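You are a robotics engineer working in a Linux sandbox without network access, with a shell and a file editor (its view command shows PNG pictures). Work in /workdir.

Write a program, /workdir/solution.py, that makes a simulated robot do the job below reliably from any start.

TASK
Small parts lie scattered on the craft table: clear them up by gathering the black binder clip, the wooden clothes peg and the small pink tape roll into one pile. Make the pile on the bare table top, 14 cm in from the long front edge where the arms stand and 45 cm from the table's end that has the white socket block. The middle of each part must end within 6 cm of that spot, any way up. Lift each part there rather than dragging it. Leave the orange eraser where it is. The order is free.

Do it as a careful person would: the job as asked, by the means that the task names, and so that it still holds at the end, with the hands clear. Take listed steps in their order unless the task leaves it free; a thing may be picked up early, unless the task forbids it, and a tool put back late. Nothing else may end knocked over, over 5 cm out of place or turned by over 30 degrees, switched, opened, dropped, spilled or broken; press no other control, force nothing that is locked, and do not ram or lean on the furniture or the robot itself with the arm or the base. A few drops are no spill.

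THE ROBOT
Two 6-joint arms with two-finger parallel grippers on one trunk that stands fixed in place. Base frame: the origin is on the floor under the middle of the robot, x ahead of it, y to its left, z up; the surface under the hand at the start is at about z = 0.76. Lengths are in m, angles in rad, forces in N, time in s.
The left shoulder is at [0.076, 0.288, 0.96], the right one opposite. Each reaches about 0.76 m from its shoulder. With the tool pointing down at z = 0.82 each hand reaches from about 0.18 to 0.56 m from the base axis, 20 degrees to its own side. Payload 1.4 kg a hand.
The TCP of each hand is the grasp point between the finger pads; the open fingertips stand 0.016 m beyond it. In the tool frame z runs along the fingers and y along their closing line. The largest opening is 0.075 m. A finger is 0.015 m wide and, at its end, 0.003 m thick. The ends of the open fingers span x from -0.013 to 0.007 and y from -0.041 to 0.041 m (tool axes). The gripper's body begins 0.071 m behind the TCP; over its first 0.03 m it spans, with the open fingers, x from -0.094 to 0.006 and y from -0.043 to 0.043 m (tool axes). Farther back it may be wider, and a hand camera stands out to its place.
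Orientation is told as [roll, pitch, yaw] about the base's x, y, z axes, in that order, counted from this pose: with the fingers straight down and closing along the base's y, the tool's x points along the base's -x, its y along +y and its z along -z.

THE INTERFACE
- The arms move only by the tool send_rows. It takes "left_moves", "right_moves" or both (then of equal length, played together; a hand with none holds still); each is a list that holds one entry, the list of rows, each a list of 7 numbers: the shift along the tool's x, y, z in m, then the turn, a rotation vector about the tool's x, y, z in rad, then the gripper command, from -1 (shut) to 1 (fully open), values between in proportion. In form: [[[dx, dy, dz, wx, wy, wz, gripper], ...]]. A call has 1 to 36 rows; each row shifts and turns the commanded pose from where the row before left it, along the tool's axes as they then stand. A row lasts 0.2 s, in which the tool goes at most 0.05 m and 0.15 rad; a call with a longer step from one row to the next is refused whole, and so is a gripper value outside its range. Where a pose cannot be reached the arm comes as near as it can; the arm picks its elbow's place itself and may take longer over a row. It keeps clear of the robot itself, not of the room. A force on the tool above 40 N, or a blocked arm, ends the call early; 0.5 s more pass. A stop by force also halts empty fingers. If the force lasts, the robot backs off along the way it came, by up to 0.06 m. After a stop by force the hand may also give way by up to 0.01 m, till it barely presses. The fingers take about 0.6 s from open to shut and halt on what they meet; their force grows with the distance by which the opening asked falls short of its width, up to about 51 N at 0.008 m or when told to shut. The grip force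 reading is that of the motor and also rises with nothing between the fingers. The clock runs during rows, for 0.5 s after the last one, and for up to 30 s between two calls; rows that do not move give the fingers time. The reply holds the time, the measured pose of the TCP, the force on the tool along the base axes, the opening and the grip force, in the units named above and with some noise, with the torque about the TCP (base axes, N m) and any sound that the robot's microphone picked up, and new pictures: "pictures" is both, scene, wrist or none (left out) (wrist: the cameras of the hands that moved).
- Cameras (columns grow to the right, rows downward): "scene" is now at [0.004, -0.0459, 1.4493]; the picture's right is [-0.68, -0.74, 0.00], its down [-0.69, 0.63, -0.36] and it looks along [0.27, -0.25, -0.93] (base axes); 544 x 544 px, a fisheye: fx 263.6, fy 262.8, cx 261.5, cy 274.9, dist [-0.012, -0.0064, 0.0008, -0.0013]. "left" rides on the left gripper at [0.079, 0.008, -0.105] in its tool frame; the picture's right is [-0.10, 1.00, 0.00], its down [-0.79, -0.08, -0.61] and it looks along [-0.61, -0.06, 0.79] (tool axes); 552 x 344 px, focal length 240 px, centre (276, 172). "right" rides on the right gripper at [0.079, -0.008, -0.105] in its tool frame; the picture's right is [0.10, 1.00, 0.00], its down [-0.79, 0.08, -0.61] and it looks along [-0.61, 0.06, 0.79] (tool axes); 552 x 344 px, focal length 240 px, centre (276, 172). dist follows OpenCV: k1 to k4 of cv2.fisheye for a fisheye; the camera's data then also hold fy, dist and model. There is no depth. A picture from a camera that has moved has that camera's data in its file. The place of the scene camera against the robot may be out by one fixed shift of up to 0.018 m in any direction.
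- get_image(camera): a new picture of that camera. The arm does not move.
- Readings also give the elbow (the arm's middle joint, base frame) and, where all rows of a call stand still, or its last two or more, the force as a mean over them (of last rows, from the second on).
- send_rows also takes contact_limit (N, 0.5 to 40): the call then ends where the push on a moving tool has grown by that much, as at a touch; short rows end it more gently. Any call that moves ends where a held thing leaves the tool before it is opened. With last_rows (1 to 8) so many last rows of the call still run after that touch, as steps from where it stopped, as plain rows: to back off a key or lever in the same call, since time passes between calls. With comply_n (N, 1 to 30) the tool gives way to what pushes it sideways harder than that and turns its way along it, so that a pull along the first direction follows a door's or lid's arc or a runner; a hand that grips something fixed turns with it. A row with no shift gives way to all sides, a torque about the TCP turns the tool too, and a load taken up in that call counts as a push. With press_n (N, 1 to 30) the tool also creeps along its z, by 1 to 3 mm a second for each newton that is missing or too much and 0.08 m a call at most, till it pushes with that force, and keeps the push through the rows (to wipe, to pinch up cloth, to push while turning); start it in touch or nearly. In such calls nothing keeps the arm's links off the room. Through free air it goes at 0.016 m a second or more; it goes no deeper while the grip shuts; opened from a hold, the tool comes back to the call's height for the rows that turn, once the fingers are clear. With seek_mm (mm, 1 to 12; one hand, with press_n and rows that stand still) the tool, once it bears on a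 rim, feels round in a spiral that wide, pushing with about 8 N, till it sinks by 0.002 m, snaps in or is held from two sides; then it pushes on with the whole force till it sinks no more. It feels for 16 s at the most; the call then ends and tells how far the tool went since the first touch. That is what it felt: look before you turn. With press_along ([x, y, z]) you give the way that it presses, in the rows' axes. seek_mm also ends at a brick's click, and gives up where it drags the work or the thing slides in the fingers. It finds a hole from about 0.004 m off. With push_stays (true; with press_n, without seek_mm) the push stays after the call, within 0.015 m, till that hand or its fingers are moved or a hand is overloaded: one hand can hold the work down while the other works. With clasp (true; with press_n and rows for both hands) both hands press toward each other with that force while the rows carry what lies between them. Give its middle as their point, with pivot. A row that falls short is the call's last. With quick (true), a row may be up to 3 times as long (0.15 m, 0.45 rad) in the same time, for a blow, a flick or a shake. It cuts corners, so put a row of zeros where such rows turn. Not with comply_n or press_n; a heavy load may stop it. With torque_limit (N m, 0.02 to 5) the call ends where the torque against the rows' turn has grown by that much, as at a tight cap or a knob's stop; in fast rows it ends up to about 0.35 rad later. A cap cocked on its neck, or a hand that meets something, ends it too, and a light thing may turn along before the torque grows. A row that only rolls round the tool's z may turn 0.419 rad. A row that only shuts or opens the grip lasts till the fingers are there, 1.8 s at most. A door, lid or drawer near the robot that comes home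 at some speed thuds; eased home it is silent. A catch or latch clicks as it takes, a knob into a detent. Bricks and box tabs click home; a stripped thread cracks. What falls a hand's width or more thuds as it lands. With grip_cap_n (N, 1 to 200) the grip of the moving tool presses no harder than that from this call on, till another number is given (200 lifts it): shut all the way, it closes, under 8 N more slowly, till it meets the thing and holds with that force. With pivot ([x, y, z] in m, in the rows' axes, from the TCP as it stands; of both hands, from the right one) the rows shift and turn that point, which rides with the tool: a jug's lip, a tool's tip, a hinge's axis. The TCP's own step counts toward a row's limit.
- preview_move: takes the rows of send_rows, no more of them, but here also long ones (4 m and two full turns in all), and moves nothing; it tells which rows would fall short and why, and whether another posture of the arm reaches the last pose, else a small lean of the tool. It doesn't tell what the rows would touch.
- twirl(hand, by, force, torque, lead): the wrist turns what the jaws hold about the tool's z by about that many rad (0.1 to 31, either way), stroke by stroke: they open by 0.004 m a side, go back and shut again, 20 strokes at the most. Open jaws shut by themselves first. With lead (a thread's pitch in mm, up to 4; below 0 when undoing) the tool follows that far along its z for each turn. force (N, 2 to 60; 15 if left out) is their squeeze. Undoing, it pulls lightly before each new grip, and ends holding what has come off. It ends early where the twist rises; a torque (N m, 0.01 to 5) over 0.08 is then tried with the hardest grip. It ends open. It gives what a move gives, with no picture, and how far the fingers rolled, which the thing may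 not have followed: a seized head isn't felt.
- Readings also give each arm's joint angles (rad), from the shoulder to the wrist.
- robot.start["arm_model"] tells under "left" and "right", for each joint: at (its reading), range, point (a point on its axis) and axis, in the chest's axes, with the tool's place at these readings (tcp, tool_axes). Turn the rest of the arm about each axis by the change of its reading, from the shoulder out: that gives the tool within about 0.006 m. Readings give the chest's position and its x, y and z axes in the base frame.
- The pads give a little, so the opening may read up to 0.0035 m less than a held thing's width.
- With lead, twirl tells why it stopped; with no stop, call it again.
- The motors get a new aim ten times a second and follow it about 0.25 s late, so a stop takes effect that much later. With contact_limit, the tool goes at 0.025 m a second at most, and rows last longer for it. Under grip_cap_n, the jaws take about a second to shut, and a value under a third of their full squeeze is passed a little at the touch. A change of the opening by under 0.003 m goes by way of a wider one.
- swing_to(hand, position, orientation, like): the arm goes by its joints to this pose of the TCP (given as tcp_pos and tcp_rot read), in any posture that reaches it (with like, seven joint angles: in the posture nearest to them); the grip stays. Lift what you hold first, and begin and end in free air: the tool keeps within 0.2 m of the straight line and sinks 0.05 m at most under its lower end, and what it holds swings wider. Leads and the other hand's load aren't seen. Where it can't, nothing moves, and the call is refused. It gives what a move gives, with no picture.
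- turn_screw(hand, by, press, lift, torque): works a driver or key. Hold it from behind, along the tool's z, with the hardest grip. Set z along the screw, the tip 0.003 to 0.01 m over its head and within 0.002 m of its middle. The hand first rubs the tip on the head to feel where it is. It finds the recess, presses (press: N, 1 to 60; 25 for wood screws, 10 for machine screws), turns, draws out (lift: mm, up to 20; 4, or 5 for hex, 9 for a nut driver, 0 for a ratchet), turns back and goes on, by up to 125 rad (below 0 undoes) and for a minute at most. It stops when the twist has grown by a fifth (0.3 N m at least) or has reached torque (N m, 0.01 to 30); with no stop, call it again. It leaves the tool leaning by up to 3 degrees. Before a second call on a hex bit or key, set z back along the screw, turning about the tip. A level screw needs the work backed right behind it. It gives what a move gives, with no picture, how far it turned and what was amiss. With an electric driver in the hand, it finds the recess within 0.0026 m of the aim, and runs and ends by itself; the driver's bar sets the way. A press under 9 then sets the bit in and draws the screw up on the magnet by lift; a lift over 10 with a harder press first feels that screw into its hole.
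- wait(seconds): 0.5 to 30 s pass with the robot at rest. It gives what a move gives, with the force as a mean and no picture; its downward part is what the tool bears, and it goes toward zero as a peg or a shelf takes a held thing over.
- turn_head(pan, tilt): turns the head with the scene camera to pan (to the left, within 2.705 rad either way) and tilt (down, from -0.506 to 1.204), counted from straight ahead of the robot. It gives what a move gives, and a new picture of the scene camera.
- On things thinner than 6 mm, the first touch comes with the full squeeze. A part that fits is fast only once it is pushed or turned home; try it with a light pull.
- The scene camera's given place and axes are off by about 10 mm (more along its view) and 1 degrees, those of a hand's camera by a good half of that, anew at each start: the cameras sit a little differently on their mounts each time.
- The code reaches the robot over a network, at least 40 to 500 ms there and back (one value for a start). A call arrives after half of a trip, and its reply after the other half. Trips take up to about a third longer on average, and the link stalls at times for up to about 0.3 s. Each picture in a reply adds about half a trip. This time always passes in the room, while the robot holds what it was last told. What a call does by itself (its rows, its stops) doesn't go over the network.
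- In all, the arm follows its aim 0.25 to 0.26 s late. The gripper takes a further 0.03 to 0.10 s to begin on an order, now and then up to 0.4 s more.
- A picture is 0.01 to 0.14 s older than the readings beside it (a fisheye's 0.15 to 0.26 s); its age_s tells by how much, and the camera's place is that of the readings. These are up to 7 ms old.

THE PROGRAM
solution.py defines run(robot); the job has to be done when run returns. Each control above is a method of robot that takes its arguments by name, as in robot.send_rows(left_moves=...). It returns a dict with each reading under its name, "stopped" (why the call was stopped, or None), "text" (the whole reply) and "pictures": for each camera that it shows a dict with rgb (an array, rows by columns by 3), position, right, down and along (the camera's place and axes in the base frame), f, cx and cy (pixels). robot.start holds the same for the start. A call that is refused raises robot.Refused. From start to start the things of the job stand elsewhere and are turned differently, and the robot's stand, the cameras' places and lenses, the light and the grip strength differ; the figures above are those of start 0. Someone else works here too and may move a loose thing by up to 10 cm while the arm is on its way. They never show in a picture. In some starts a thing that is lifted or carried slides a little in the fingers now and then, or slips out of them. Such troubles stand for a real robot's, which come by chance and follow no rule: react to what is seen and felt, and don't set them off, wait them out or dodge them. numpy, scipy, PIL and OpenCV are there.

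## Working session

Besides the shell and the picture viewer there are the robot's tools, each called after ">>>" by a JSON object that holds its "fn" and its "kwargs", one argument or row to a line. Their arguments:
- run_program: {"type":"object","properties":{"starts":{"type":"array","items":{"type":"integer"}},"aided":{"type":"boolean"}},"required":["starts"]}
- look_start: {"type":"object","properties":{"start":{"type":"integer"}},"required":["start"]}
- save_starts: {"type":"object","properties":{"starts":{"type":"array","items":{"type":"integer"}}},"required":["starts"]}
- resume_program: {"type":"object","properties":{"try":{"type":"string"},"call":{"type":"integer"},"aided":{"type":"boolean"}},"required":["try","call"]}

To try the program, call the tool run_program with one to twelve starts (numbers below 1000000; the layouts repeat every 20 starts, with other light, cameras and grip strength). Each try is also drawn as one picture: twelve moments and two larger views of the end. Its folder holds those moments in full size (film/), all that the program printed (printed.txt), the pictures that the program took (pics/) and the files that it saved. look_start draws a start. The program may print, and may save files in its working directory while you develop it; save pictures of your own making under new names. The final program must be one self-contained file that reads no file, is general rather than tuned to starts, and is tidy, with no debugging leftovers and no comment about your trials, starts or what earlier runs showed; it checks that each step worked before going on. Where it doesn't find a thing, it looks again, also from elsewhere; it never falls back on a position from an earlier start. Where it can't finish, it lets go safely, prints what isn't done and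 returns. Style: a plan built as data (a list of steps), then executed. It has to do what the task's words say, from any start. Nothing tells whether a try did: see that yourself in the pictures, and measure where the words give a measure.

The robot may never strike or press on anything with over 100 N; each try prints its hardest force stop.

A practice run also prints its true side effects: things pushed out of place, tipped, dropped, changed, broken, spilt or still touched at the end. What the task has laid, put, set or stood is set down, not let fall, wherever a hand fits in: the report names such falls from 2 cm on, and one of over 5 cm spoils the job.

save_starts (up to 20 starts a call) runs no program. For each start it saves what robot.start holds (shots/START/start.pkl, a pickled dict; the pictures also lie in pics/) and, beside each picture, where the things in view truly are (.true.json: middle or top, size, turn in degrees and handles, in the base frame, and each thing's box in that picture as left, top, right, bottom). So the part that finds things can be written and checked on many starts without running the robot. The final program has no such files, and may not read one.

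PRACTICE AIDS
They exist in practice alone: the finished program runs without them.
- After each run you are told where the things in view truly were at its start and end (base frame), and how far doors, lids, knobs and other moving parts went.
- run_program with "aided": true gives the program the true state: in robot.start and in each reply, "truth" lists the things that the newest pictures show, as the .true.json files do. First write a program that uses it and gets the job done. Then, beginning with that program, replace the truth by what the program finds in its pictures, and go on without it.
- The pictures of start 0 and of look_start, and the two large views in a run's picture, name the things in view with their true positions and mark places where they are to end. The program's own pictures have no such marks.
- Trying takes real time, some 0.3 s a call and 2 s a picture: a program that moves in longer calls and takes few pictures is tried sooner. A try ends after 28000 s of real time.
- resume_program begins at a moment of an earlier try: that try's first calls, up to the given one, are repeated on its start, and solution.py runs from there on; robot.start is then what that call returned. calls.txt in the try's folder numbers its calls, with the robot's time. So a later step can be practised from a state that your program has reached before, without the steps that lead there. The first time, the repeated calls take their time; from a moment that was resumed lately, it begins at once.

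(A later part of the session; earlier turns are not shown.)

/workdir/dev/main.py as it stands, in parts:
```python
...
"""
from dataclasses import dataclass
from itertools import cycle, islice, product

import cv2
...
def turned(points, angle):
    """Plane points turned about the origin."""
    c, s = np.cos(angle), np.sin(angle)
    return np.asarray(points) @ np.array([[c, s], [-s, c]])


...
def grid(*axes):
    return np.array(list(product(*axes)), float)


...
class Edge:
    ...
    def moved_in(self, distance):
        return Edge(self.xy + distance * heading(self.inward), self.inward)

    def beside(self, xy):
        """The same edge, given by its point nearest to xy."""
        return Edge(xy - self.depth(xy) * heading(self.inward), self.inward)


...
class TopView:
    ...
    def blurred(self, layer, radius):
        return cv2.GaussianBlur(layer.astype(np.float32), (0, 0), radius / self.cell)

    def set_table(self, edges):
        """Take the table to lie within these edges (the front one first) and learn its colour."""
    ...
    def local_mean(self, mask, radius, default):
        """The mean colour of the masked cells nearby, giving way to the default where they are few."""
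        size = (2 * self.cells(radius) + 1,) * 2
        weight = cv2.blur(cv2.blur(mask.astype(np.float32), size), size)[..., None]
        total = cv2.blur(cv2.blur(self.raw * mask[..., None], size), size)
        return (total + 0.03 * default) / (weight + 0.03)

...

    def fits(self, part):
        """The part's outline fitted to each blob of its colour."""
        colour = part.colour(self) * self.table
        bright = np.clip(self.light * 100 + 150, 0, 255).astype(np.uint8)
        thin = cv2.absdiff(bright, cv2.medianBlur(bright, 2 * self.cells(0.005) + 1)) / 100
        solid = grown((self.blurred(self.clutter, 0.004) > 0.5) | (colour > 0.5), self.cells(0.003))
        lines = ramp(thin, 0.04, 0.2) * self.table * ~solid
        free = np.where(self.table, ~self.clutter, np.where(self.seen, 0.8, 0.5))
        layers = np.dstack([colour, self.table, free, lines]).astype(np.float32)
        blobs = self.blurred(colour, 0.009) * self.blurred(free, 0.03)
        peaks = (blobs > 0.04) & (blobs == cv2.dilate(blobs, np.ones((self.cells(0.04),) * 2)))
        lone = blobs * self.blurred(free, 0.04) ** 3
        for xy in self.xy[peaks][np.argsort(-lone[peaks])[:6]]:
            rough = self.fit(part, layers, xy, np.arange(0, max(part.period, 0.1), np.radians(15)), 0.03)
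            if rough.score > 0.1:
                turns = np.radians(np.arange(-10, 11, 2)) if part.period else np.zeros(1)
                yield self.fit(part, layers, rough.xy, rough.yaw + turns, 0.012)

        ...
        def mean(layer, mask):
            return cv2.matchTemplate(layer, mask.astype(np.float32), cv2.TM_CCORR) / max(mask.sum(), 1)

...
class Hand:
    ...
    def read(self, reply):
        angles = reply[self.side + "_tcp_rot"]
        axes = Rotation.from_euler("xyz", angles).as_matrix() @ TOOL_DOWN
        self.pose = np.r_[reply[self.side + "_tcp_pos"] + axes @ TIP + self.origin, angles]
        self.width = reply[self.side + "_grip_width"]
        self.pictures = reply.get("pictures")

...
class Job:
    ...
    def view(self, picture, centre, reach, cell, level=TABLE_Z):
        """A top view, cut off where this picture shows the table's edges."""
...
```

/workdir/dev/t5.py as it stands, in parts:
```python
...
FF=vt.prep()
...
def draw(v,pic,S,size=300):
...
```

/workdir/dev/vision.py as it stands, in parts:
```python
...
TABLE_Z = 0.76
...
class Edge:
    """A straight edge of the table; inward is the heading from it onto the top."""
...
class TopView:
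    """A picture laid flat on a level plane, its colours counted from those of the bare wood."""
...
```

```bash
cd /workdir; sed -n '420,1100p' dev/main.py
```

```text
        rows = np.c_[(inverse @ np.diff(tcp, axis=0)[..., None])[..., 0],
                     Rotation.from_matrix(inverse @ axes[1:]).as_rotvec()]
        grip = float(2 * self.opening / FULL_OPENING - 1)
        rows = [row + [grip] for row in rows.tolist() + [[0.0] * 6]]
        reply = self.robot.send_rows(**{self.side + "_moves": [rows]}, **options)
        self.read(reply)
        complete = not reply["stopped"] and "out of reach" not in reply["text"]
        self.aim = (pose if complete else self.pose).copy()
        return complete

    def rise(self):
        if self.aim[Z] < TABLE_Z + CARRY + 0.009:
            self.move(at_height(self.aim, TABLE_Z + CARRY + 0.01), step=0.015)

    def hover(self, xy, height, yaw=None, lean=(0, 0), opening=FULL_OPENING):
        """Go over a place, leaning forward as little as need be, or as near to it as the arm gets."""
        bearing = self.bearing(xy)
        poses = np.array([(*(xy - back * heading(bearing)), TABLE_Z + height, lean[0], lean[1] - tilt, facing)
                          for back in np.arange(0, 0.2, 0.02)
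                          for facing in (bearing if yaw is None else yaw, bearing)
                          for tilt in np.radians(np.arange(0, 46, 5)) if tilt - lean[1] < 0.8])
        reachable = poses[self.reaches(poses)]
        self.rise()
        return len(reachable) > 0 and self.move(reachable[0], opening)

    def park(self):
        """Take the hand up and to its own side, out of the head camera's view of the table."""
        place = np.array([0.27, 0.42 * self.outward]) + self.origin[:Z]
        if np.linalg.norm(self.pose[:ROLL] - (*place, TABLE_Z + HIGH)) < 0.03:
            return True
        return self.hover(place, HIGH, yaw=0)

    def touch_down(self):
        """Lower the hand until it stalls, then take the pressure off; tells whether it met something."""
        self.move(at_height(self.aim, TABLE_Z - 0.006), step=0.008)
        for _ in range(5):
            before = self.pose[Z]
            self.move(at_height(self.aim, self.aim[Z] - 0.005))
            if before - self.pose[Z] < 0.002 and self.pose[Z] - self.aim[Z] > 0.007:
                self.move(at_height(self.aim, self.pose[Z]))
                under_tips = self.pose[Z] - self.width / 2 * abs(np.sin(self.pose[ROLL]))
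                self.level = np.clip(under_tips, TABLE_Z - 0.01, TABLE_Z + 0.01)
                return True
        return False

    def look(self):
        """A picture from the corrected camera place, with the pixels that the gripper leaves clear."""
        self.move(pictures="wrist")
        tcp, axes = tool_frame(self.pose)
        picture = dict(self.pictures[self.side])
        picture["position"] = picture["position"] + self.origin + axes @ self.mount
        covered = [hull_mask(picture["rgb"].shape[:2], project(picture, tcp + hull @ axes.T))
                   for hull in gripper_hulls(self.width)]
        picture["clear"] = ~grown(np.any(covered, axis=0), 2)
        return picture

    def calibrate(self):
        """Correct the camera's place so that the fingertips show where the readings put them."""
        pictures = [self.look()]
        for xy in ((0.32, 0.27), (0.33, 0.09), (0.38, 0.18), (0.30, 0.02), (0.38, 0.33)):
            self.hover(np.multiply(xy, (1, self.outward)), HIGH, yaw=0, lean=(0, -0.15))
            pictures.append(self.look())
            if len(pictures) < 3:
                continue
            tcp, axes = tool_frame(self.pose)
            tips, seen = grid((0.002,), (-0.039, 0.039), (0.016,)), fingertip_pixels(pictures)
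            fit = least_squares(lambda mount: (project(pictures[-1], tcp + (tips - mount) @ axes.T) - seen).ravel(),
                                np.zeros(3), x_scale=0.01)
            if np.abs(fit.fun).max() < 2.5 and np.abs(fit.x).max() < 0.022:
                self.mount = fit.x
                return True
        return False


# ---------------------------------------------------------------- planning grasps and places

LEANS = np.radians(grid((0, -7, 7, -14, 14), np.arange(0, -41, -5)))  # roll, pitch
PLACE_TURNS = np.radians(np.arange(-90, 91, 15))


@dataclass
class Grasp:
    hand: Hand
    pose: np.ndarray
    opening: float

    def close_to(self, other):
        way = self.pose - other.pose
        return self.hand is other.hand and np.linalg.norm(way[:Z]) < 0.012 and abs(way[YAW]) < 0.35


def finger_points(width, opening):
    """The strips of table that the fingers cover on their way from an opening to a width."""
    side = np.linspace(width / 2 + 0.003, opening / 2 + 0.005, 5)
    return grid((-0.007, 0, 0.007), np.r_[side, -side])


def crowding(points, obstacles):
    """0 where a set of points (or each of many) is clear of the obstacles, rising to 1 at touch."""
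    gaps = obstacles.query(points, distance_upper_bound=0.01)[0].min(axis=-1)
    return 1 - ramp(gaps, 0.002, 0.008)


def lead(pose):
    """How far leaning fingertips must stand beyond a part for the pads to meet its middle."""
    return -0.006 * np.tan(pose[PITCH]) * heading(pose[YAW])


def plan_grasp(hands, sighting, clutter, slot, slot_yaw):
    """The easiest grasp with room for the fingers from which the part can be set down at the slot."""
    part, obstacles = sighting.part, cKDTree(clutter)
    best, best_cost = None, np.inf
    for hand in hands:
        far_slot = slot + 0.015 * heading(hand.bearing(slot))
        places = hand.reaches_down(np.array([[(*far_slot, 0, *lean, slot_yaw + turn) for turn in PLACE_TURNS]
                                             for lean in LEANS]))
        lean_costs = np.where(places, 0.4 * abs(PLACE_TURNS), np.inf).min(1) + abs(LEANS) @ (8, 1)
        bearing = hand.bearing(sighting.xy)
        turns = wrapped(sighting.yaw - bearing + np.array([0, np.pi])) if part.period else PLACE_TURNS
        poses = np.array([[(*sighting.xy, TABLE_Z, *lean, bearing + turn) for lean in LEANS] for turn in turns])
        for turn, options, reachable in zip(turns, poses, hand.reaches_down(poses)):
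            costs = np.where(reachable, lean_costs, np.inf)
            pose = options[costs.argmin()]
            effort = costs.min() + 0.2 * abs(turn) + 4 * np.linalg.norm(hand.from_shoulder(sighting.xy))
            if np.linalg.norm(hand.pose[:Z] - sighting.xy) < 0.05:
                effort += 0.1 * abs(pose[YAW] - hand.pose[YAW]) - 0.4
            for spare in (0.03, 0.02, 0.012):
                fingers = sighting.xy + turned(finger_points(part.width, part.width + spare), pose[YAW])
                cost = effort + 1.5 * crowding(fingers, obstacles) - 30 * spare
                if cost < best_cost:
                    best_cost = cost
                    best = Grasp(hand, pose + np.r_[lead(pose), np.zeros(4)], part.width + spare)
    return best


def plan_place(hand, held, others, spot, slot, slot_yaw):
    """The pose that lays the held part nearest to its slot, clear of the others.

    The held part is given relative to the fingertips and the hand's yaw.
    """
    part = held.part
    obstacles = cKDTree(np.concatenate([np.empty((0, 2))] + [o.laid_out(o.part.footprint) for o in others]))
    covered = np.r_[held.laid_out(part.footprint), finger_points(part.width, part.width + 0.012)]
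    middles = slot + grid(*[np.arange(-0.064, 0.065, 0.004)] * 2)
    middles = middles[np.linalg.norm(middles - spot, axis=1) < WELL_PLACED - 0.004]
    poses, costs = [], []
    for turn in PLACE_TURNS:
        tips = middles - turned(held.middle, slot_yaw + turn)
        cost = np.linalg.norm(middles - slot, axis=1) + 0.015 * abs(turn)
        cost += 0.03 * crowding(tips[:, None] + turned(covered, slot_yaw + turn), obstacles)
        poses.append((*tips[cost.argmin()], hand.aim[Z], *hand.aim[ROLL:YAW], slot_yaw + turn))
        costs.append(cost.min())
    poses = np.array(poses)
    stretch = abs(poses[:, YAW] - hand.bearing(slot))
    return poses[np.where(hand.reaches_down(poses), costs, 1 + stretch).argmin()]


# ---------------------------------------------------------------- the job

class Job:
    """The steps of the job; each tells whether it worked."""

    def __init__(self, robot):
        self.robot = robot
        self.left, self.right = self.hands = Hand(robot, "left"), Hand(robot, "right")
        self.edges = []             # the table's front edge and its end
        self.known = {}             # part -> where it was last seen
        self.clutter = {}           # part -> what was last seen lying round it
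        self.laid = set()           # parts that have been lifted and set down at the pile
        self.aligned = {self.right}  # hands that agree with the one that measured the spot
        self.lookouts = cycle([None] + [(depth, along) for depth in (0.0, 0.13)
                                        for along in (0.55, 0.35, 0.75, 0.15)])

    def on_table(self, from_front, from_end):
        normals = np.array([heading(edge.inward) for edge in self.edges])
        return np.linalg.solve(normals, [from_front, from_end] + (normals * [e.xy for e in self.edges]).sum(1))

    @property
    def spot(self):
        return self.on_table(SPOT_FROM_FRONT, SPOT_FROM_END)

    def slot(self, part):
        """The part's place in the pile, and the yaw of the hand that lays it there."""
        inward = self.edges[0].inward
        return self.spot + turned(part.slot, inward), inward

    def in_pile(self, part, tolerance):
        return (part in self.laid and part in self.known
                and np.linalg.norm(self.known[part].middle - self.spot) < tolerance)

    def view(self, picture, centre, reach, cell, level=TABLE_Z):
        """A top view, cut off where this picture shows the table's edges."""
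        view = TopView(picture, centre, reach, cell, level, [edge.moved_in(0.03) for edge in self.edges])
        extent = np.max(reach)
        view.set_table([(edge.depth(centre) < extent + 0.04
                         and view.find_edge(edge.beside(centre), 0.06, (-extent, extent)))
                        or edge.moved_in(0.01) for edge in self.edges])
        return view

    def close_view(self, hand, reach):
        return self.view(hand.look(), hand.pose[:Z], reach, 0.001, hand.level)

    def head_picture(self):
        self.clear_hands()
        return self.robot.get_image(camera="scene")["pictures"]["scene"]

    def note_parts(self, view):
        seen = {part: sighting for part in PARTS if (sighting := view.find(part))}
        self.known.update(seen)
        return seen

    def clear_hands(self):
        return all([hand.park() or hand.park() for hand in self.hands])

    def calibrate_cameras(self):
        for hand in self.hands:
            self.clear_hands()
            if not hand.calibrate():
                return False
        return True

    def find_table(self):
        """Find the front edge and the end roughly, from the head."""
        within_reach = [Edge(np.array([0.40, 0.0]), 0.0), Edge(np.array([0.0, -0.3]), np.pi / 2)]
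        for pan, tilt in ((-0.1, 1.0), (-0.5, 1.1), (0.2, 0.85)):
            self.robot.turn_head(pan=pan, tilt=tilt)
            view = TopView(self.head_picture(), (0.45, -0.15), (0.32, 0.55), 0.002, TABLE_Z, within_reach)
            front = view.find_edge(Edge(np.array([0.33, 0.0]), 0.0), 0.13, (-0.35, 0.35))
            end = front and view.find_edge(
                Edge(front.xy + turned((0, -0.45), front.inward), front.inward + np.pi / 2), 0.18, (-0.25, -0.01))
            if end:
                self.edges = [front, Edge(end.xy, front.inward + np.pi / 2)]
                return True
        return False

    def measure_edge(self, index, lookouts):
        """Measure an edge anew from fingertips held just over it; lookouts are places on the table."""
        hand = self.right
        for lookout in lookouts:
            guess = self.edges[index]
            hand.hover(self.on_table(*lookout), 0.05, yaw=self.edges[0].inward)
            view = TopView(hand.look(), hand.pose[:Z], 0.12, 0.001, TABLE_Z,
                           [edge.moved_in(0.03) for edge in self.edges])
            edge = view.find_edge(guess.beside(hand.pose[:Z]), 0.06, (-0.08, 0.08))
            if edge:
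                self.edges[index] = Edge(edge.beside(hand.pose[:Z]).xy, guess.inward)
                if abs(guess.depth(self.edges[index].xy)) < 0.012:
                    return True
        return False

    def measure_spot(self):
        """Measure both edges where the spot is counted from them, then see what lies near it."""
        if not (self.measure_edge(1, [(SPOT_FROM_FRONT - back, 0) for back in (0.02, 0.02, 0.06, 0.09)])
                and self.measure_edge(0, [(0.03, SPOT_FROM_END - back) for back in (0.05, 0.05, 0.12, 0.2)])):
            return False
        self.note_parts(self.pile_view(self.right))
        return True

    def pile_view(self, hand):
        self.make_way(hand)
        hand.hover(self.spot - 0.02 * heading(hand.bearing(self.spot)), 0.055)
        return self.close_view(hand, 0.13)

    def make_way(self, hand):
        (self.left if hand is self.right else self.right).park()

    def use(self, hand):
        """Make way for this hand, and have it agree with the other on where the pile lies."""
        self.make_way(hand)
        piled = [self.known[part] for part in self.laid if part in self.known]
        if piled and hand not in self.aligned:
            view = self.pile_view(hand)
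            shifts = [old.xy - new.xy for old in piled if (new := view.find(old.part))]
            shifts = [shift for shift in shifts if np.linalg.norm(shift) < 0.04]
            if shifts:
                hand.shift_frame(np.mean(shifts, axis=0))
            self.aligned.add(hand)

    def search(self, part):
        """Look for the part from the head and from the hands, each time from the next lookout."""
        for lookout in islice(self.lookouts, 9):
            if lookout is None:
                view = self.view(self.head_picture(), self.on_table(0.15, 0.41), (0.23, 0.45), 0.002)
            else:
                hand = self.left if lookout[1] > SPOT_FROM_END else self.right
                self.make_way(hand)
                hand.hover(self.on_table(*lookout), HIGH - 0.03, yaw=0)
                view = self.view(hand.look(), hand.pose[:Z] + (0.08, 0), (0.2, 0.26), 0.002)
            for other in PARTS:
                if other not in self.known and (sighting := view.find(other)):
                    self.known[other] = sighting
            if part in self.known:
                return True
        return False

    def line_up(self, part):
        """Hover over the part until a close look shows it under the fingers; gives the grasp."""
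        checked = None
        for _ in range(6):
            if part not in self.known and not self.search(part):
                return None
            xy, clutter = self.known[part].xy, self.clutter.get(part, np.empty((0, 2)))
            grasp = plan_grasp(self.hands, self.known[part], clutter, *self.slot(part))
            if grasp and checked and grasp.close_to(checked):
                return grasp
            hand = grasp.hand if grasp else min(self.hands, key=lambda h: np.linalg.norm(h.from_shoulder(xy)))
            self.use(hand)
            if grasp:
                hand.hover(grasp.pose[:Z], HOVER, grasp.pose[YAW], grasp.pose[ROLL:YAW], grasp.opening)
            else:
                hand.hover(xy, HOVER)
            view = self.close_view(hand, 0.13)
            if sighting := view.find(part):
                self.known[part], self.clutter[part], checked = sighting, view.clutter_around(sighting), grasp
            else:
                del self.known[part]
                checked = None
        return None

    def straddle(self, part, grasp):
        """Set the open fingers on the table either side of the part; gives where it lies for them."""
        hand = grasp.hand
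        lies = np.pi * round(wrapped(self.known[part].yaw - grasp.pose[YAW]) / np.pi)
        hand.move(at_height(grasp.pose, TABLE_Z + LOW), grasp.opening, step=0.02)
        for touches in range(4):
            sighting = self.close_view(hand, 0.09).find(part)
            if not sighting:
                return Sighting(part, turned(-lead(hand.pose), -hand.pose[YAW]), lies) if touches else None
            self.known[part] = sighting
            miss = sighting.xy + lead(hand.pose) - hand.pose[:Z]
            turn = wrapped(sighting.yaw - hand.pose[YAW], np.pi) if part.period else 0
            if np.linalg.norm(miss) > 0.03 or abs(turn) > 0.45:
                return None
            along, across = turned(miss, -hand.pose[YAW])
            if touches and max(abs(along) / part.leeway, abs(across) / 0.006, abs(turn) / 0.2) < (1 + touches) / 2:
                return Sighting(part, turned(sighting.xy - hand.pose[:Z], -hand.pose[YAW]) * (1, 0), lies)
            if touches:
                hand.move(at_height(hand.aim, hand.aim[Z] + 0.014), step=0.008)
            hand.move(hand.aim + (*miss, 0, 0, 0, turn), step=0.01)
            if not hand.touch_down():
                return None
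        return None

    def carry(self, hand, held):
        """Grip the part, lift it to its slot and set it down; tells whether it was held all the way."""
        part = held.part
        hand.move(opening=0, grip_cap_n=GRIP_FORCE)
        gripped = hand.width

        def holding():
            return max(0.005, gripped - 0.006) < hand.width < part.width + 0.006

        if not holding():
            return False
        self.laid.discard(part)
        hand.move(at_height(hand.aim, hand.aim[Z] + CARRY), step=0.012)
        if holding():
            others = [sighting for other, sighting in self.known.items() if other is not part]
            hand.move(plan_place(hand, held, others, self.spot, *self.slot(part)), step=0.025)
        set_down = holding() and hand.touch_down() and holding()
        yaw = hand.pose[YAW]
        self.known[part] = Sighting(part, hand.pose[:Z] + turned(held.xy, yaw), yaw + held.yaw)
        return set_down

    def gather(self, part):
        """Bring the part to the pile, trying again until a close look shows it lying there."""
        for attempt in range(TRIES):
            grasp = self.line_up(part)
            if not grasp:
                continue
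            if self.in_pile(part, WELL_PLACED if attempt < TRIES // 2 else PLACED):
                return True
            hand = grasp.hand
            if held := self.straddle(part, grasp):
                if self.carry(hand, held):
                    self.laid.add(part)
                hand.move(opening=max(hand.width, part.width) + 0.012)
            hand.rise()
            self.clutter.pop(part, None)
        return False

    def check_pile(self):
        """Look the whole pile over and put right any part that is not in it."""
        for _ in range(2):
            seen = self.note_parts(self.pile_view(self.right))
            doubtful = [part for part in PARTS if not (part in seen and self.in_pile(part, PLACED))]
            done = all([self.gather(part) for part in doubtful])
            if not doubtful:
                break
        return done

    def let_go(self):
        """Set down whatever a hand still holds and take the hands away."""
        for hand in self.hands:
            if hand.opening == 0:
                hand.touch_down()
                hand.move(opening=hand.width + 0.012)
        self.clear_hands()


@dataclass
class Step:
    aim: str
    action: object
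    arguments: tuple = ()
    needed: bool = False  # the later steps make no sense without it


def run(robot):
    job = Job(robot)
    plan = [
        Step("calibrate the hand cameras", job.calibrate_cameras),
        Step("find the table", job.find_table, needed=True),
        Step("measure the spot for the pile", job.measure_spot),
        *(Step(f"lay the {part.name} on the pile", job.gather, (part,)) for part in PARTS),
        Step("check the pile", job.check_pile),
        Step("take the hands clear", job.clear_hands),
    ]
    for index, step in enumerate(plan):
        try:
            done = step.action(*step.arguments)
        except robot.Refused as refusal:
            print("refused:", refusal)
            job.let_go()
            done = False
        print("done:" if done else "NOT done:", step.aim)
        if step.needed and not done:
            job.let_go()
            print("NOT done:", "; ".join(later.aim for later in plan[index + 1:]))
            return
```

```bash
cd /workdir; cat dev/t8.py; echo ------; cat dev/t5.py; echo -----; cat dev/vt.py; echo ----; cat dev/data.py
```

```text
from t5 import *
def one(n):
    f=FF[n];j=J(f);kind=f['tag'].split()[0]
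    if kind=='scene':
        wr=[Edge(np.array([0.40, 0.0]), 0.0), Edge(np.array([0.0, -0.3]), np.pi / 2)]
        v=TopView(f['pic'],(0.45,-0.15),(0.32,0.55),0.002,TABLE_Z,wr)
        fr=v.find_edge(Edge(np.array([0.33, 0.0]), 0.0), 0.13, (-0.35, 0.35))
        en=fr and v.find_edge(Edge(fr.xy+turned((0,-0.45),fr.inward),fr.inward+np.pi/2),0.18,(-0.25,-0.01))
        E=[fr,en];vis=[1,1]
        if en:
            j.edges=[fr,Edge(en.xy,fr.inward+np.pi/2)];v2=j.view(f['pic'],j.on_table(0.15,0.41),(0.23,0.45),0.002)
            s=v2.find(TAPE);T=truth(f,TAPE);print(f['run'],'scene spot err',(turned(s.xy-j.spot,-fr.inward)-(T.xy-f['goal']))*1000);j=J(f)
    else:
        c=f['tip'][:2];v=TopView(f['pic'],c,0.12,0.001,TABLE_Z,[e.moved_in(0.03) for e in j.edges])
        E=[v.find_edge(e.beside(c),0.06,(-.12,.12)) for e in j.edges]
        vis=[(v.seen&(e.depth(v.xy)<-0.025)).sum()>300 for e in j.edges]
    v.table=v.seen;im=draw(v,f['pic'],[],240)[::-1,::-1].copy();k=240/v.seen.shape[0]
    for e in E:
        if e: p=v.shown(np.array([[*(e.xy+t*heading(e.inward+np.pi/2)),0] for t in(-1,1)]))*k;cv2.line(im,*[tuple(q.round().astype(int)) for q in p],(0,0,255),1)
    im=im[::-1,::-1][:,-240:].copy();cv2.putText(im,f['run'][9:]+' '+kind,(3,12),0,0.45,(255,0,0),1)
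    return [dict(run=f['run'],kind=kind,i=i,vis=vis[i],d=e and g.depth(e.xy)*1000,a=e and np.degrees(e.inward-g.inward)) for i,(e,g) in enumerate(zip(E,j.edges))],im
N=[n for n,f in enumerate(FF) if f['tag'].split()[0] in('scene','corner','edge','hover','low','touch') and (f['tag']!='scene' or f['i']==3)]
R=Pool(2).map(one,N)
for k in('scene','corner','edge','hover','low','touch'):
    for i in(0,1):
        o=[x for r in R for x in r[0] if x['kind']==k and x['i']==i]
        print(k,i,'missed',sum(x['vis'] and x['d'] is None for x in o),'d',np.sort([x['d'] for x in o if x['d'] is not None]).round().astype(int).tolist(),'a',np.sort([abs(x['a']) for x in o if x['d'] is not None])[-3:])
A=[im for o,im in R if any(x['vis'] and x['d'] is None or x['d'] is not None and (abs(x['d'])>20 or abs(x['a'])>6) for x in o)]
print(len(A));vt.grid(A[:30],6)
------
import vt,sys,time,pickle,os
import main as M
from main import *
from multiprocessing import Pool
np.set_printoptions(precision=1,suppress=True,linewidth=200)
cv2.setNumThreads(1)
FF=vt.prep()
def truth(f,part):
    t=f['th'].get(vt.NAMES[part.name])
    if t is None: return None
    c=np.array(t['centre'][:2]);y=np.radians(t['yaw'])
    if part is CLIP: y+=np.pi/2;c=c-0.016*heading(y)
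    return Sighting(part,c,y)
def draw(v,pic,S,size=300):
    pixels=project(pic,np.dstack([v.xy,np.full(v.xy.shape[:2],v.level)])).astype(np.float32)
    im=cv2.remap(pic['rgb'],np.clip(pixels,-9,9999),None,cv2.INTER_LINEAR)
    im[~v.table]//=2
    k=size/im.shape[0];im=cv2.resize(im,None,fx=k,fy=k,interpolation=cv2.INTER_CUBIC)
    for s,col in S:
        for pts in (s.part.body,s.part.wires):
            if pts is None: continue
            h=cv2.convexHull(((v.shown(s.laid_out(pts))+0.5)*k).astype(np.int32));cv2.polylines(im,[h],True,col,1)
    return np.ascontiguousarray(im[::-1,::-1])
class J(Job):
    def __init__(s,f): s.edges=[Edge(f['corner'],0.0),Edge(f['corner'],np.pi/2)]
def one(n):
    f=FF[n];j=J(f);kind=f['tag'].split()[0];t0=time.time()
    if kind=='scene': v=j.view(f['pic'],j.on_table(0.15,0.41),(0.23,0.45),0.002)
    elif kind=='survey': v=j.view(f['pic'],f['tip'][:2]+(0.08,0),(0.2,0.26),0.002)
    else: v=j.view(f['pic'],f['tip'][:2],0.09 if kind in('low','touch') else 0.13,0.001,f['tip'][2] if kind=='touch' else TABLE_Z)
    out=[];SS=[]
    for part in PARTS:
        T=truth(f,part);S=list(v.fits(part));tol=0.06 if kind in('scene','survey') else 0.04
        good=max([s for s in S if np.linalg.norm(s.xy-T.xy)<tol],key=lambda s:s.score,default=None)
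        bad=max([s for s in S if np.linalg.norm(s.xy-T.xy)>=tol],key=lambda s:s.score,default=None)
        c=((T.xy-v.origin)/v.cell).astype(int);vis=v.seen[max(c[0]-v.cells(.02),0):c[0]+v.cells(.02),max(c[1]-v.cells(.02),0):c[1]+v.cells(.02)] if (c>0).all() else np.zeros(0)
        vis=vis.sum()/(2*v.cells(.02))**2
        out.append(dict(n=n,run=f['run'],tag=f['tag'],kind=kind,part=part.name,target=vt.NAMES[part.name] in f['tag'],vis=vis,good=good.score if good else 0,bad=bad.score if bad else 0,
            d=good.xy-T.xy if good else None,dy=np.degrees(wrapped(good.yaw-T.yaw,part.period or 1e-9)) if good else 0))
        SS+=[(s,c) for s,c in((good,(0,255,0)),(bad,(255,0,0))) if s and s.score>0.2]
    im=draw(v,f['pic'],SS,300)
    cv2.putText(im,'%s %s %s'%(f['run'][9:],kind,' '.join('%.2f/%.2f'%(o['good'],o['bad']) for o in out)),(3,12),0,0.38,(0,0,255),1)
    return out,im,time.time()-t0
if __name__=='__main__':
    kinds=sys.argv[1].split(',')
    N=[n for n,f in enumerate(FF) if f['tag'].split()[0] in kinds and (f['tag']!='scene' or f['i']==3)]
    R=Pool(2).map(one,N);pickle.dump(R,open('t5.pkl','wb'))
    O=[o for r in R for o in r[0]];print('time',np.mean([r[2] for r in R]))
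    for k in kinds:
        for p in PARTS:
            o=[x for x in O if x['kind']==k and x['part']==p.name]
            g=[x for x in o if (x['target'] if k in('hover','low','touch','rise') else x['vis']>0.9)]
            print(k,p.name,'true',np.sort([x['good'] for x in g])[:6].round(2).tolist(),'med %.2f'%np.median([x['good'] for x in g]),'false',np.sort([x['bad'] for x in o])[::-1][:6].round(2).tolist(),'yawerr',np.sort([abs(x['dy']) for x in g])[::-1][:5].round().tolist())
-----
import sys; sys.path.insert(0,'/workdir/dev')
from vision import *
from data import frames
import pickle
np.set_printoptions(precision=1,suppress=True,linewidth=200)
NAMES={'tape roll':'paper tape roll','binder clip':'binder clip','clothes peg':'clothes peg'}
def tool(f):
    o=f['o'];s=f['cam']
    return np.array(o[s+'_tcp_pos']),Rotation.from_euler('xyz',o[s+'_tcp_rot']).as_matrix()@TOOL_DOWN
def prep(pat='00[56]_*'):
    FF=list(frames(pat))
    for run in sorted({f['run'] for f in FF}):
        for cam in('right','left'):
            F=[f for f in FF if f['run']==run and f['cam']==cam and f['o'][cam+'_grip_width']>0.073 and f['tag'] in('start','park','survey')]
            T=fingertip_pixels([f['pic'] for f in F]);p,R=tool(F[0]);pic=F[0]['pic']
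            tips=p+np.array([[0.002,-0.039,0.016],[0.002,0.039,0.016]])@R.T
            s=least_squares(lambda x:(project(pic,tips-R@x)-T).ravel(),np.zeros(3),x_scale=0.01)
            if np.abs(s.fun).max()>1.2 or np.abs(s.x).max()>0.02: print('bad',run,cam,s.fun,s.x*1000)
            for f in FF:
                if f['run']==run and f['cam']==cam:
                    p,R=tool(f);pic=f['pic']=dict(f['pic'],position=f['pic']['position']+R@s.x)
                    m=np.zeros(pic['rgb'].shape[:2],np.uint8);w=f['o'][cam+'_grip_width']
                    for c in(finger_corners(w,1),finger_corners(w,-1),box((-0.06,0.008),(-0.068,0.068),(-0.071,-0.085))):
                        fill_hull(m,project(pic,p+c@R.T))
                    pic['clear']=~grown(m,2);f['tip']=p+R@TIP
    for f in FF:
        e=np.array(f['th']['front table edge']['top'][:2]);f['goal']=e+[0.005,-0.4];f['corner']=f['goal']-[0.14,0.45]
    return FF
def grid(A,n,out='/workdir/pics/a.png'):
    A=list(A)
    while len(A)%n: A.append(A[0]*0)
    cv2.imwrite(out,np.vstack([np.hstack(A[i:i+n]) for i in range(0,len(A),n)])[...,::-1])
if __name__=='__main__':
    FF=prep();A=[]
    for f in FF:
        if f['tag'] in('hover clothes peg','hover paper tape roll','carry binder clip','shut clothes peg') and f['run'] in('005_start1','006_start11','005_start9'):
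            im=f['pic']['rgb'].copy();cs,_=cv2.findContours((~f['pic']['clear']).astype(np.uint8),cv2.RETR_LIST,1);cv2.drawContours(im,cs,-1,(0,255,0),1);A.append(im)
    grid(A[:9],3)
----
import pickle,glob,numpy as np
def runs(pat='00[56]_*'):
    for d in sorted(glob.glob('/workdir/runs/'+pat)):
        try: L=pickle.load(open(d+'/log.pkl','rb'))
        except FileNotFoundError: continue
        yield d.split('/')[-1],L
def frames(pat='00[56]_*'):
    for name,L in runs(pat):
        TH={}
        for i,(side,tag,p,R,o) in enumerate(L):
            for t in o.get('truth',[]): TH[t['name']]=t
            for c,pic in o.get('pictures',{}).items():
                yield dict(run=name,i=i,cam=c,tag=tag,pic=pic,o=o,th=dict(TH))
```

```bash
cd /workdir/dev; grep -n "def find_edge" -A45 vision.py | head -80; cat > t9.py <<'E'
from t5 import *
A=[]
for f in FF:
    if f['tag']=='scene' and f['i']==3:
        wr=[Edge(np.array([0.40, 0.0]), 0.0), Edge(np.array([0.0, -0.3]), np.pi / 2)]
        v=TopView(f['pic'],(0.45,-0.15),(0.32,0.55),0.002,TABLE_Z,wr)
        top = (np.hypot(v.red / 0.032, v.yellow / 0.06) < 1) & (v.light > -0.8)
        v.table=v.seen
        im=draw(v,f['pic'],[],320)
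        m=np.repeat((top*255).astype(np.uint8)[::-1,::-1,None],3,2)
        if f['run'][9:] in('9','11','14','18','0','1'): A+= [im,m]
vt.grid(A,2)
E
python t9.py
```

```text
197:    def find_edge(self, guess, span, length):
198-        """The line near the guess where wood meets something else, or None.
199-
200-        It is sought within span of the guess, along length[0] to length[1] from the guess's point.
201-        """
202-        steps, band = np.arange(*length, 0.003), self.cells(0.008)
203-        offsets = np.arange(-self.cells(span) - band, self.cells(span) + band + 1) * self.cell
204-        layers = np.dstack([self.raw, np.hypot(self.red / 0.06, self.yellow / 0.1) < 1,
205-                            self.seen]).astype(np.float32)
206-        best, best_score = None, 0.45
207-        for inward in guess.inward + np.radians(np.arange(-8, 8.1, 0.5)):
208-            grid = guess.xy + turned(np.stack(np.meshgrid(offsets, steps), -1), inward)
209-            cells = ((grid - self.origin) / self.cell)[..., ::-1].astype(np.float32)
210-            sums = np.cumsum(cv2.remap(layers, cells, None, cv2.INTER_LINEAR), axis=1) / band
211-            inner = sums[:, 2 * band:] - sums[:, band:-band]
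212-            outer = sums[:, band:-band] - sums[:, :-2 * band]
213-            seen = np.minimum(inner[..., 4], outer[..., 4]) > 0.99
214-            change = np.linalg.norm((outer - inner)[..., :3] / (0.06, 0.12, 0.8), axis=2)
215-            score = (np.tanh(change) * inner[..., 3] * seen).sum(0) / np.maximum(seen.sum(0), 25)
216-            at = score.argmax()
217-            if score[at] > best_score:
218-                point = grid[seen[:, at], at + band].mean(0)
219-                best, best_score = Edge(point, inward), score[at]
220-        self.edge_score = best_score
221-        return best
222-
223-    def find(self, part):
224-        """The places where the part's outline fits its colour, best first."""
225-        known = self.seen & self.table
226-        colour = (part.colour(self) * known).astype(np.float32)
227-        bright = np.clip(self.light * 100 + 150, 0, 255).astype(np.uint8)
228-        thin = cv2.absdiff(bright, cv2.medianBlur(bright, 2 * self.cells(0.005) + 1)) / 100
229-        lines = ramp(thin, 0.04, 0.2) * known * ~grown(colour > 0.5, self.cells(0.003))
230-        layers = np.dstack([colour, known, lines]).astype(np.float32)
231-        blobs = cv2.GaussianBlur(colour, (0, 0), 0.009 / self.cell)
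232-        blobs -= cv2.GaussianBlur(colour, (0, 0), 0.025 / self.cell)
233-        peaks = (blobs > 0.05) & (blobs == cv2.dilate(blobs, np.ones((self.cells(0.04),) * 2)))
234-        found = []
235-        for xy in self.xy[peaks][np.argsort(-blobs[peaks])[:8]]:
236-            fit = self.fit(part, layers, xy, np.arange(0, max(part.period, 0.1), np.radians(15)), 0.03)
237-            if fit.score > 0.1:
238-                turns = np.radians(np.arange(-10, 11, 2)) if part.period else np.zeros(1)
239-                found.append(self.fit(part, layers, fit.xy, fit.yaw + turns, 0.012))
240-        return sorted(found, key=lambda fit: -fit.score)
241-
242-    def fit(self, part, layers, xy, yaws, slide):
bad 006_start5 left [ 0.1  1.2 -0.1 -1.2] [ 3.2  1.4 -2.9]
```

View /workdir/pics/a.png

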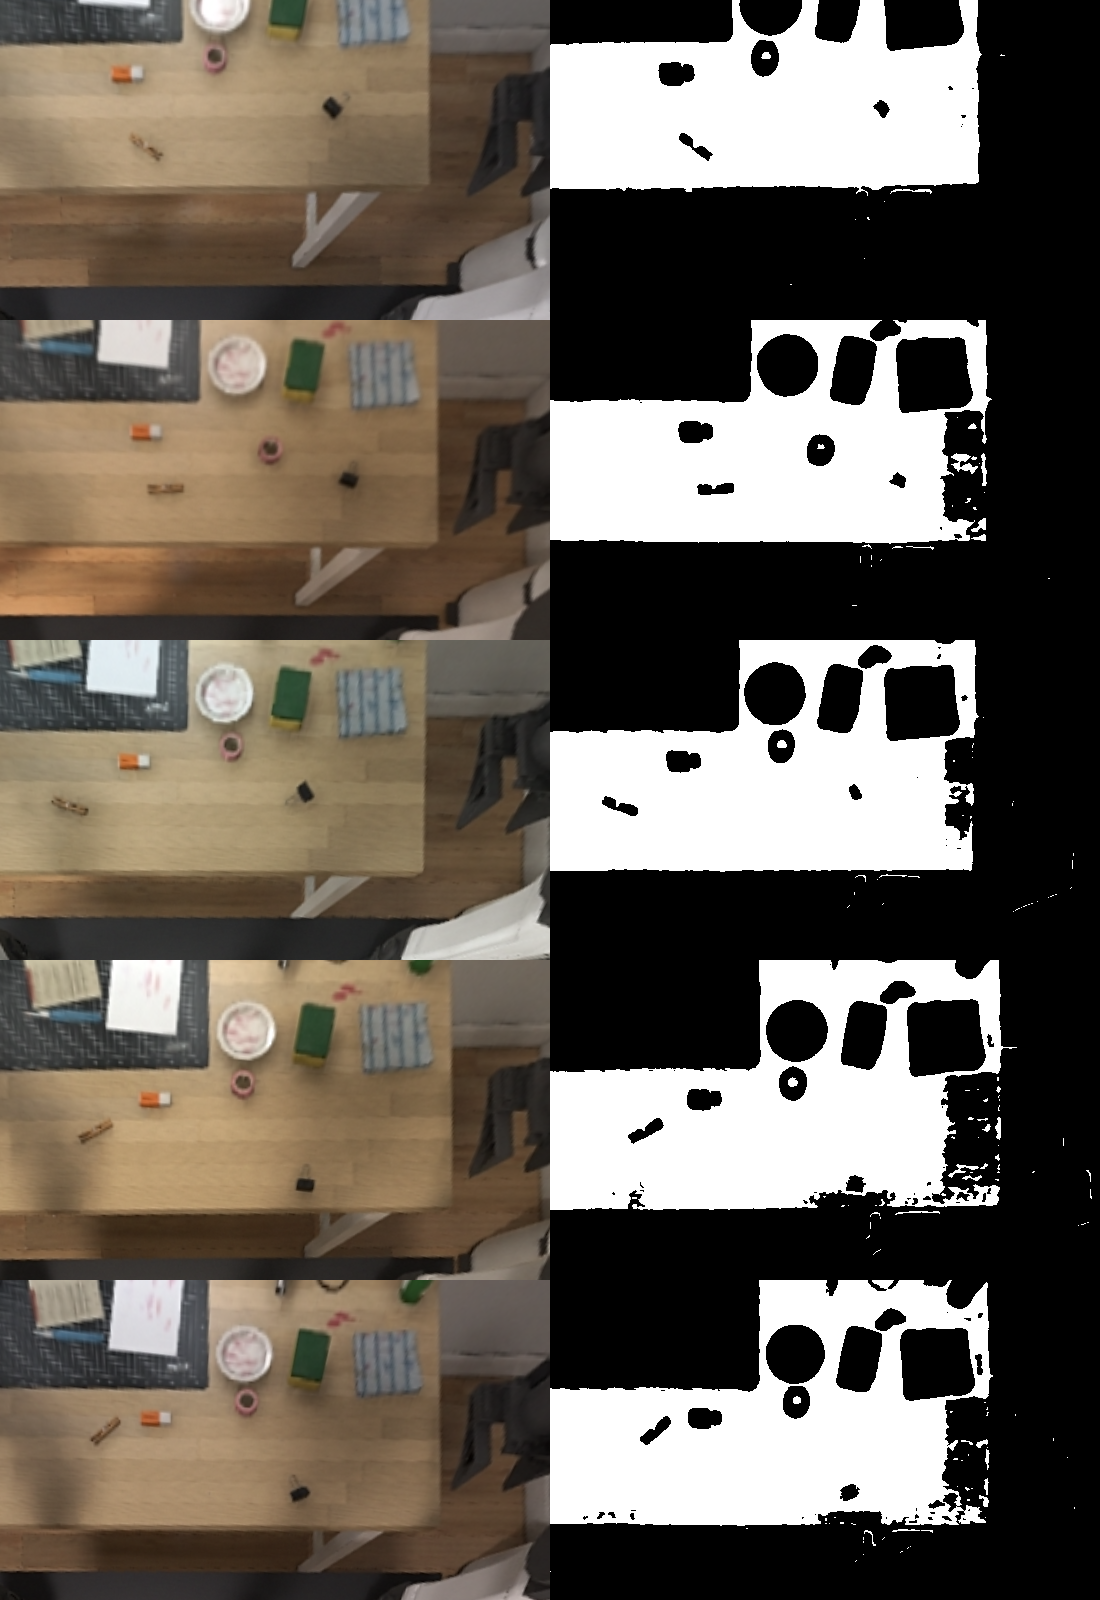

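```bash
cd /workdir/dev; python - <<'E'
s=open('main.py').read()
a=s.index("    def find_edge(self");b=s.index("    def fits(self, part)")
new='''    @cached_property
    def top(self):
        """The cells of bare table top, followed outward from the known ones as their colour drifts."""
        wood = self.raw - np.dstack([self.red, self.yellow, self.light])
        for _ in range(4):
            red, yellow, light = cv2.split(self.raw - wood)
            alike = self.seen & (np.hypot(red / 0.032, yellow / 0.06) < 1) & (light > -0.8)
            top = self.blurred(alike, self.cell) > 0.5
            wood = self.local_mean(top, 0.02, wood)
        return top

    def find_edge(self, guess, span, length, other):
        """The line that best parts the top from the rest, or None.

        It is sought within span of the guess and within length of its point, short of the other edge.
        """
        across, along = turned(self.xy - guess.xy, -guess.inward).transpose(2, 0, 1)
        near = self.seen & (abs(across) < span + 0.02) & (abs(along) < length) & (other.depth(self.xy) > 0.02)
        xy, top, along = self.xy[near], self.top[near], along[near]
        lines = []
        for inward in guess.inward + np.radians(np.arange(-6, 6.1, 0.5)):
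            steps = np.round((0.3 - Edge(guess.xy, inward).depth(xy)) / self.cell).astype(int)
            gain = np.bincount(steps, np.where(top, 1.5, -1), minlength=1).cumsum()
            lines.append((gain.max(), Edge(guess.xy, inward).moved_in(0.3 - gain.argmax() * self.cell)))
        edge = max(lines, key=lambda line: line[0])[1]
        depth = edge.depth(xy)
        sides = [np.round(along[side & (abs(depth) < 0.008)] / 0.005) for side in (top & (depth > 0), ~top & (depth < 0))]
        shows = np.intersect1d(*sides) * 0.005
        if len(shows) < 6 or (~top & (depth < 0)).sum() * self.cell ** 2 < 2e-4 or top[depth < 0].mean() > 0.3:
            return None
        return edge.beside(guess.xy + turned((0, shows.mean()), guess.inward))

'''
s=s[:a]+new+s[b:]
s=s.replace("from dataclasses import dataclass\n","from dataclasses import dataclass\nfrom functools import cached_property\n")
open('main.py','w').write(s)
t=open('t8.py').read()
t=t.replace("0.13, (-0.35, 0.35))","0.13, 0.35, wr[1])").replace("Edge(fr.xy+turned((0,-0.45),fr.inward),fr.inward+np.pi/2),0.18,(-0.25,-0.01))","Edge(fr.beside((0.4,-0.45)).moved_in(0.1).xy,fr.inward+np.pi/2),0.15,0.1,fr)")
t=t.replace("E=[v.find_edge(e.beside(c),0.06,(-.12,.12)) for e in j.edges]","E=[v.find_edge(e.beside(c),0.06,.12,o) for e,o in zip(j.edges,j.edges[::-1])]")
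open('t8.py','w').write(t)
s=open('main.py').read()
old=s[s.index("        view.set_table([(edge.depth(centre)"):s.index("    def close_view")]
new='''        found = [edge.depth(centre) < extent + 0.04 and view.find_edge(edge.beside(centre), 0.06, extent, other)
                 for edge, other in zip(self.edges, self.edges[::-1])]
        view.set_table([new.moved_in(2 * cell) if new else old.moved_in(0.01)
                        for new, old in zip(found, self.edges)])
        return view

'''
s=s.replace(old,new)
open('main.py','w').write(s)
E
python t8.py
```

```text
bad 006_start5 left [ 0.1  1.2 -0.1 -1.2] [ 3.2  1.4 -2.9]
005_start9 scene spot err [-1. -9.]
006_start10 scene spot err [10.9  1.1]
006_start11 scene spot err [ 1. -7.]
006_start12 scene spot err [ 5. -1.]
006_start19 scene spot err [12.9 -0.4]
006_start20 scene spot err [11.6 -0.8]
006_start8 scene spot err [6.  2.1]
005_start1 scene spot err [11.2 10.1]
005_start2 scene spot err [4.9 2.7]
005_start3 scene spot err [7. 1.]
006_start14 scene spot err [4.1 1.2]
006_start18 scene spot err [ -6. -19.]
006_start4 scene spot err [-0.8 -7.8]
006_start5 scene spot err [14.  0.]
006_start6 scene spot err [6.1 0.7]
006_start7 scene spot err [6.  1.3]
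scene 0 missed 0 d [-16, -10, -9, -4, -3, -2, 0, 9, 12, 18, 18, 21, 26, 28, 29, 30] a [1.  1.5 1.5]
scene 1 missed 0 d [-16, -14, -11, -9, -9, -8, -4, 0, 1, 3, 12, 19, 20, 21, 24, 26] a [2. 2. 3.]
corner 0 missed 0 d [-5, -5, -3, -2, 0, 0, 1, 2, 2, 2, 3, 3, 4, 4, 5, 6] a [4.  4.  4.5]
corner 1 missed 0 d [-11, -5, -4, -4, -4, -1, 0, 1, 3, 3, 4, 5, 6, 6, 6, 8] a [3.5 3.5 4.5]
edge 0 missed 0 d [-6, -6, -6, -5, -5, -3, -3, -2, -2, -2, -2, -1, -1, 0, 0, 1, 1, 1, 1, 2, 2, 2, 3, 3, 3, 4, 4, 4, 4, 4, 5, 9] a [4.  4.5 4.5]
edge 1 missed 0 d [] a []
hover 0 missed 1 d [-5, -4, -1, -1, -1, 0, 0, 1, 1, 2, 2, 2, 2, 2, 2, 3, 3, 4, 4, 4, 4, 5, 7, 8] a [5.5 5.5 6. ]
hover 1 missed 0 d [] a []
low 0 missed 4 d [-3, -3, 0, 1, 1, 1, 1, 1, 2, 2, 2, 2, 3, 3, 3, 4, 6, 8, 8] a [5.5 5.5 6. ]
low 1 missed 0 d [] a []
touch 0 missed 1 d [-75, -5, -4, -3, -3, -3, -2, 0, 1, 1, 2, 2, 3, 3, 4, 5, 9, 10] a [5. 6. 6.]
touch 1 missed 0 d [] a []
18
```

View /workdir/pics/a.png

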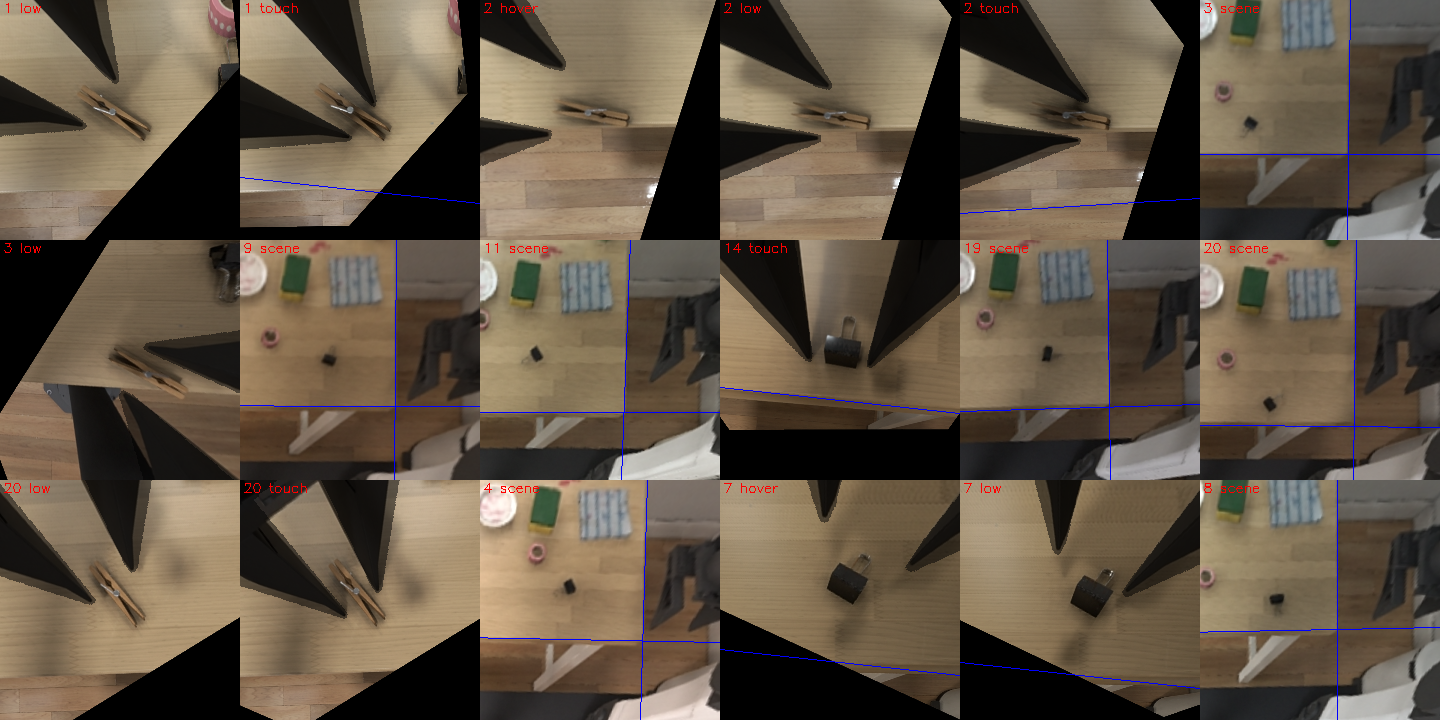

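```bash
cd /workdir/dev; python - <<'E'
s=open('main.py').read()
a=s.index("    @cached_property");b=s.index("    def find_edge(self")
new='''    def bare_top(self):
        alike = self.seen & (np.hypot(self.red / 0.032, self.yellow / 0.06) < 1) & (self.light > -0.8)
        return self.blurred(alike, self.cell) > 0.5

    def follow_wood(self):
        """Follow the wood's colour outward, as it drifts across a wide picture."""
        for _ in range(3):
            wood = self.raw - np.dstack([self.red, self.yellow, self.light])
            wood = self.local_mean(self.bare_top(), 0.02, wood)
            self.red, self.yellow, self.light = cv2.split(self.raw - wood)

'''
s=s[:a]+new+s[b:]
s=s.replace("from functools import cached_property\n","")
s=s.replace("self.top[near]","self.bare_top()[near]").replace("np.arange(-6, 6.1, 0.5)","np.arange(-9, 9.1, 0.5)")
old=s[s.index("            front = view.find_edge(Edge(np.array([0.33"):s.index("            if end:\n")]
new='''            view.follow_wood()
            front = view.find_edge(Edge(np.array([0.33, 0.0]), 0.0), 0.13, 0.35, within_reach[1])
            end = front and view.find_edge(
                Edge(front.beside((0.33, -0.45)).moved_in(0.1).xy, front.inward + np.pi / 2), 0.15, 0.1, front)
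'''
s=s.replace(old,new)
s=s.replace("edge = view.find_edge(guess.beside(hand.pose[:Z]), 0.06, (-0.08, 0.08))","edge = view.find_edge(guess.beside(hand.pose[:Z]), 0.08, 0.08, self.edges[1 - index])")
open('main.py','w').write(s)
t=open('t8.py').read()
t=t.replace("        fr=v.find_edge","        v.follow_wood();fr=v.find_edge").replace("abs(x['d'])>20 or abs(x['a'])>6","abs(x['d'])>(35 if x['kind']=='scene' else 12) or abs(x['a'])>7")
open('t8.py','w').write(t)
E
python t8.py | grep -v 'spot err'
```

```text
bad 006_start5 left [ 0.1  1.2 -0.1 -1.2] [ 3.2  1.4 -2.9]
scene 0 missed 0 d [-16, -10, -9, -4, -3, -2, 0, 9, 12, 18, 18, 21, 26, 28, 29, 30] a [1.  1.5 1.5]
scene 1 missed 0 d [-16, -14, -11, -9, -9, -8, -4, 0, 1, 3, 12, 19, 20, 21, 24, 26] a [2. 2. 3.]
corner 0 missed 0 d [-5, -5, -3, -2, 0, 0, 1, 2, 2, 2, 3, 3, 4, 4, 5, 6] a [4.  4.  4.5]
corner 1 missed 0 d [-11, -4, -4, -4, -3, -1, 0, 0, 3, 4, 5, 6, 6, 6, 7, 8] a [4.  4.  4.5]
edge 0 missed 0 d [-5, -5, -5, -3, -2, -2, -2, -1, -1, -1, -1, 0, 0, 0, 1, 1, 1, 1, 2, 2, 3, 3, 3, 3, 4, 4, 4, 4, 5, 5, 7, 10] a [4.  4.5 4.5]
edge 1 missed 0 d [] a []
hover 0 missed 0 d [-4, -3, -1, -1, 0, 0, 1, 1, 2, 2, 2, 2, 2, 3, 3, 3, 3, 4, 4, 5, 5, 5, 6, 7, 8] a [5.5 5.5 6. ]
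hover 1 missed 0 d [] a []
low 0 missed 0 d [-5, -3, 1, 1, 1, 1, 1, 2, 2, 2, 2, 3, 3, 3, 3, 3, 3, 4, 4, 6, 7, 8, 9] a [5.  6.5 7. ]
low 1 missed 0 d [] a []
touch 0 missed 0 d [-4, -1, 0, 0, 2, 2, 2, 2, 3, 3, 3, 3, 3, 3, 4, 4, 9, 11, 14] a [7.  7.5 8.5]
touch 1 missed 0 d [] a []
2
```

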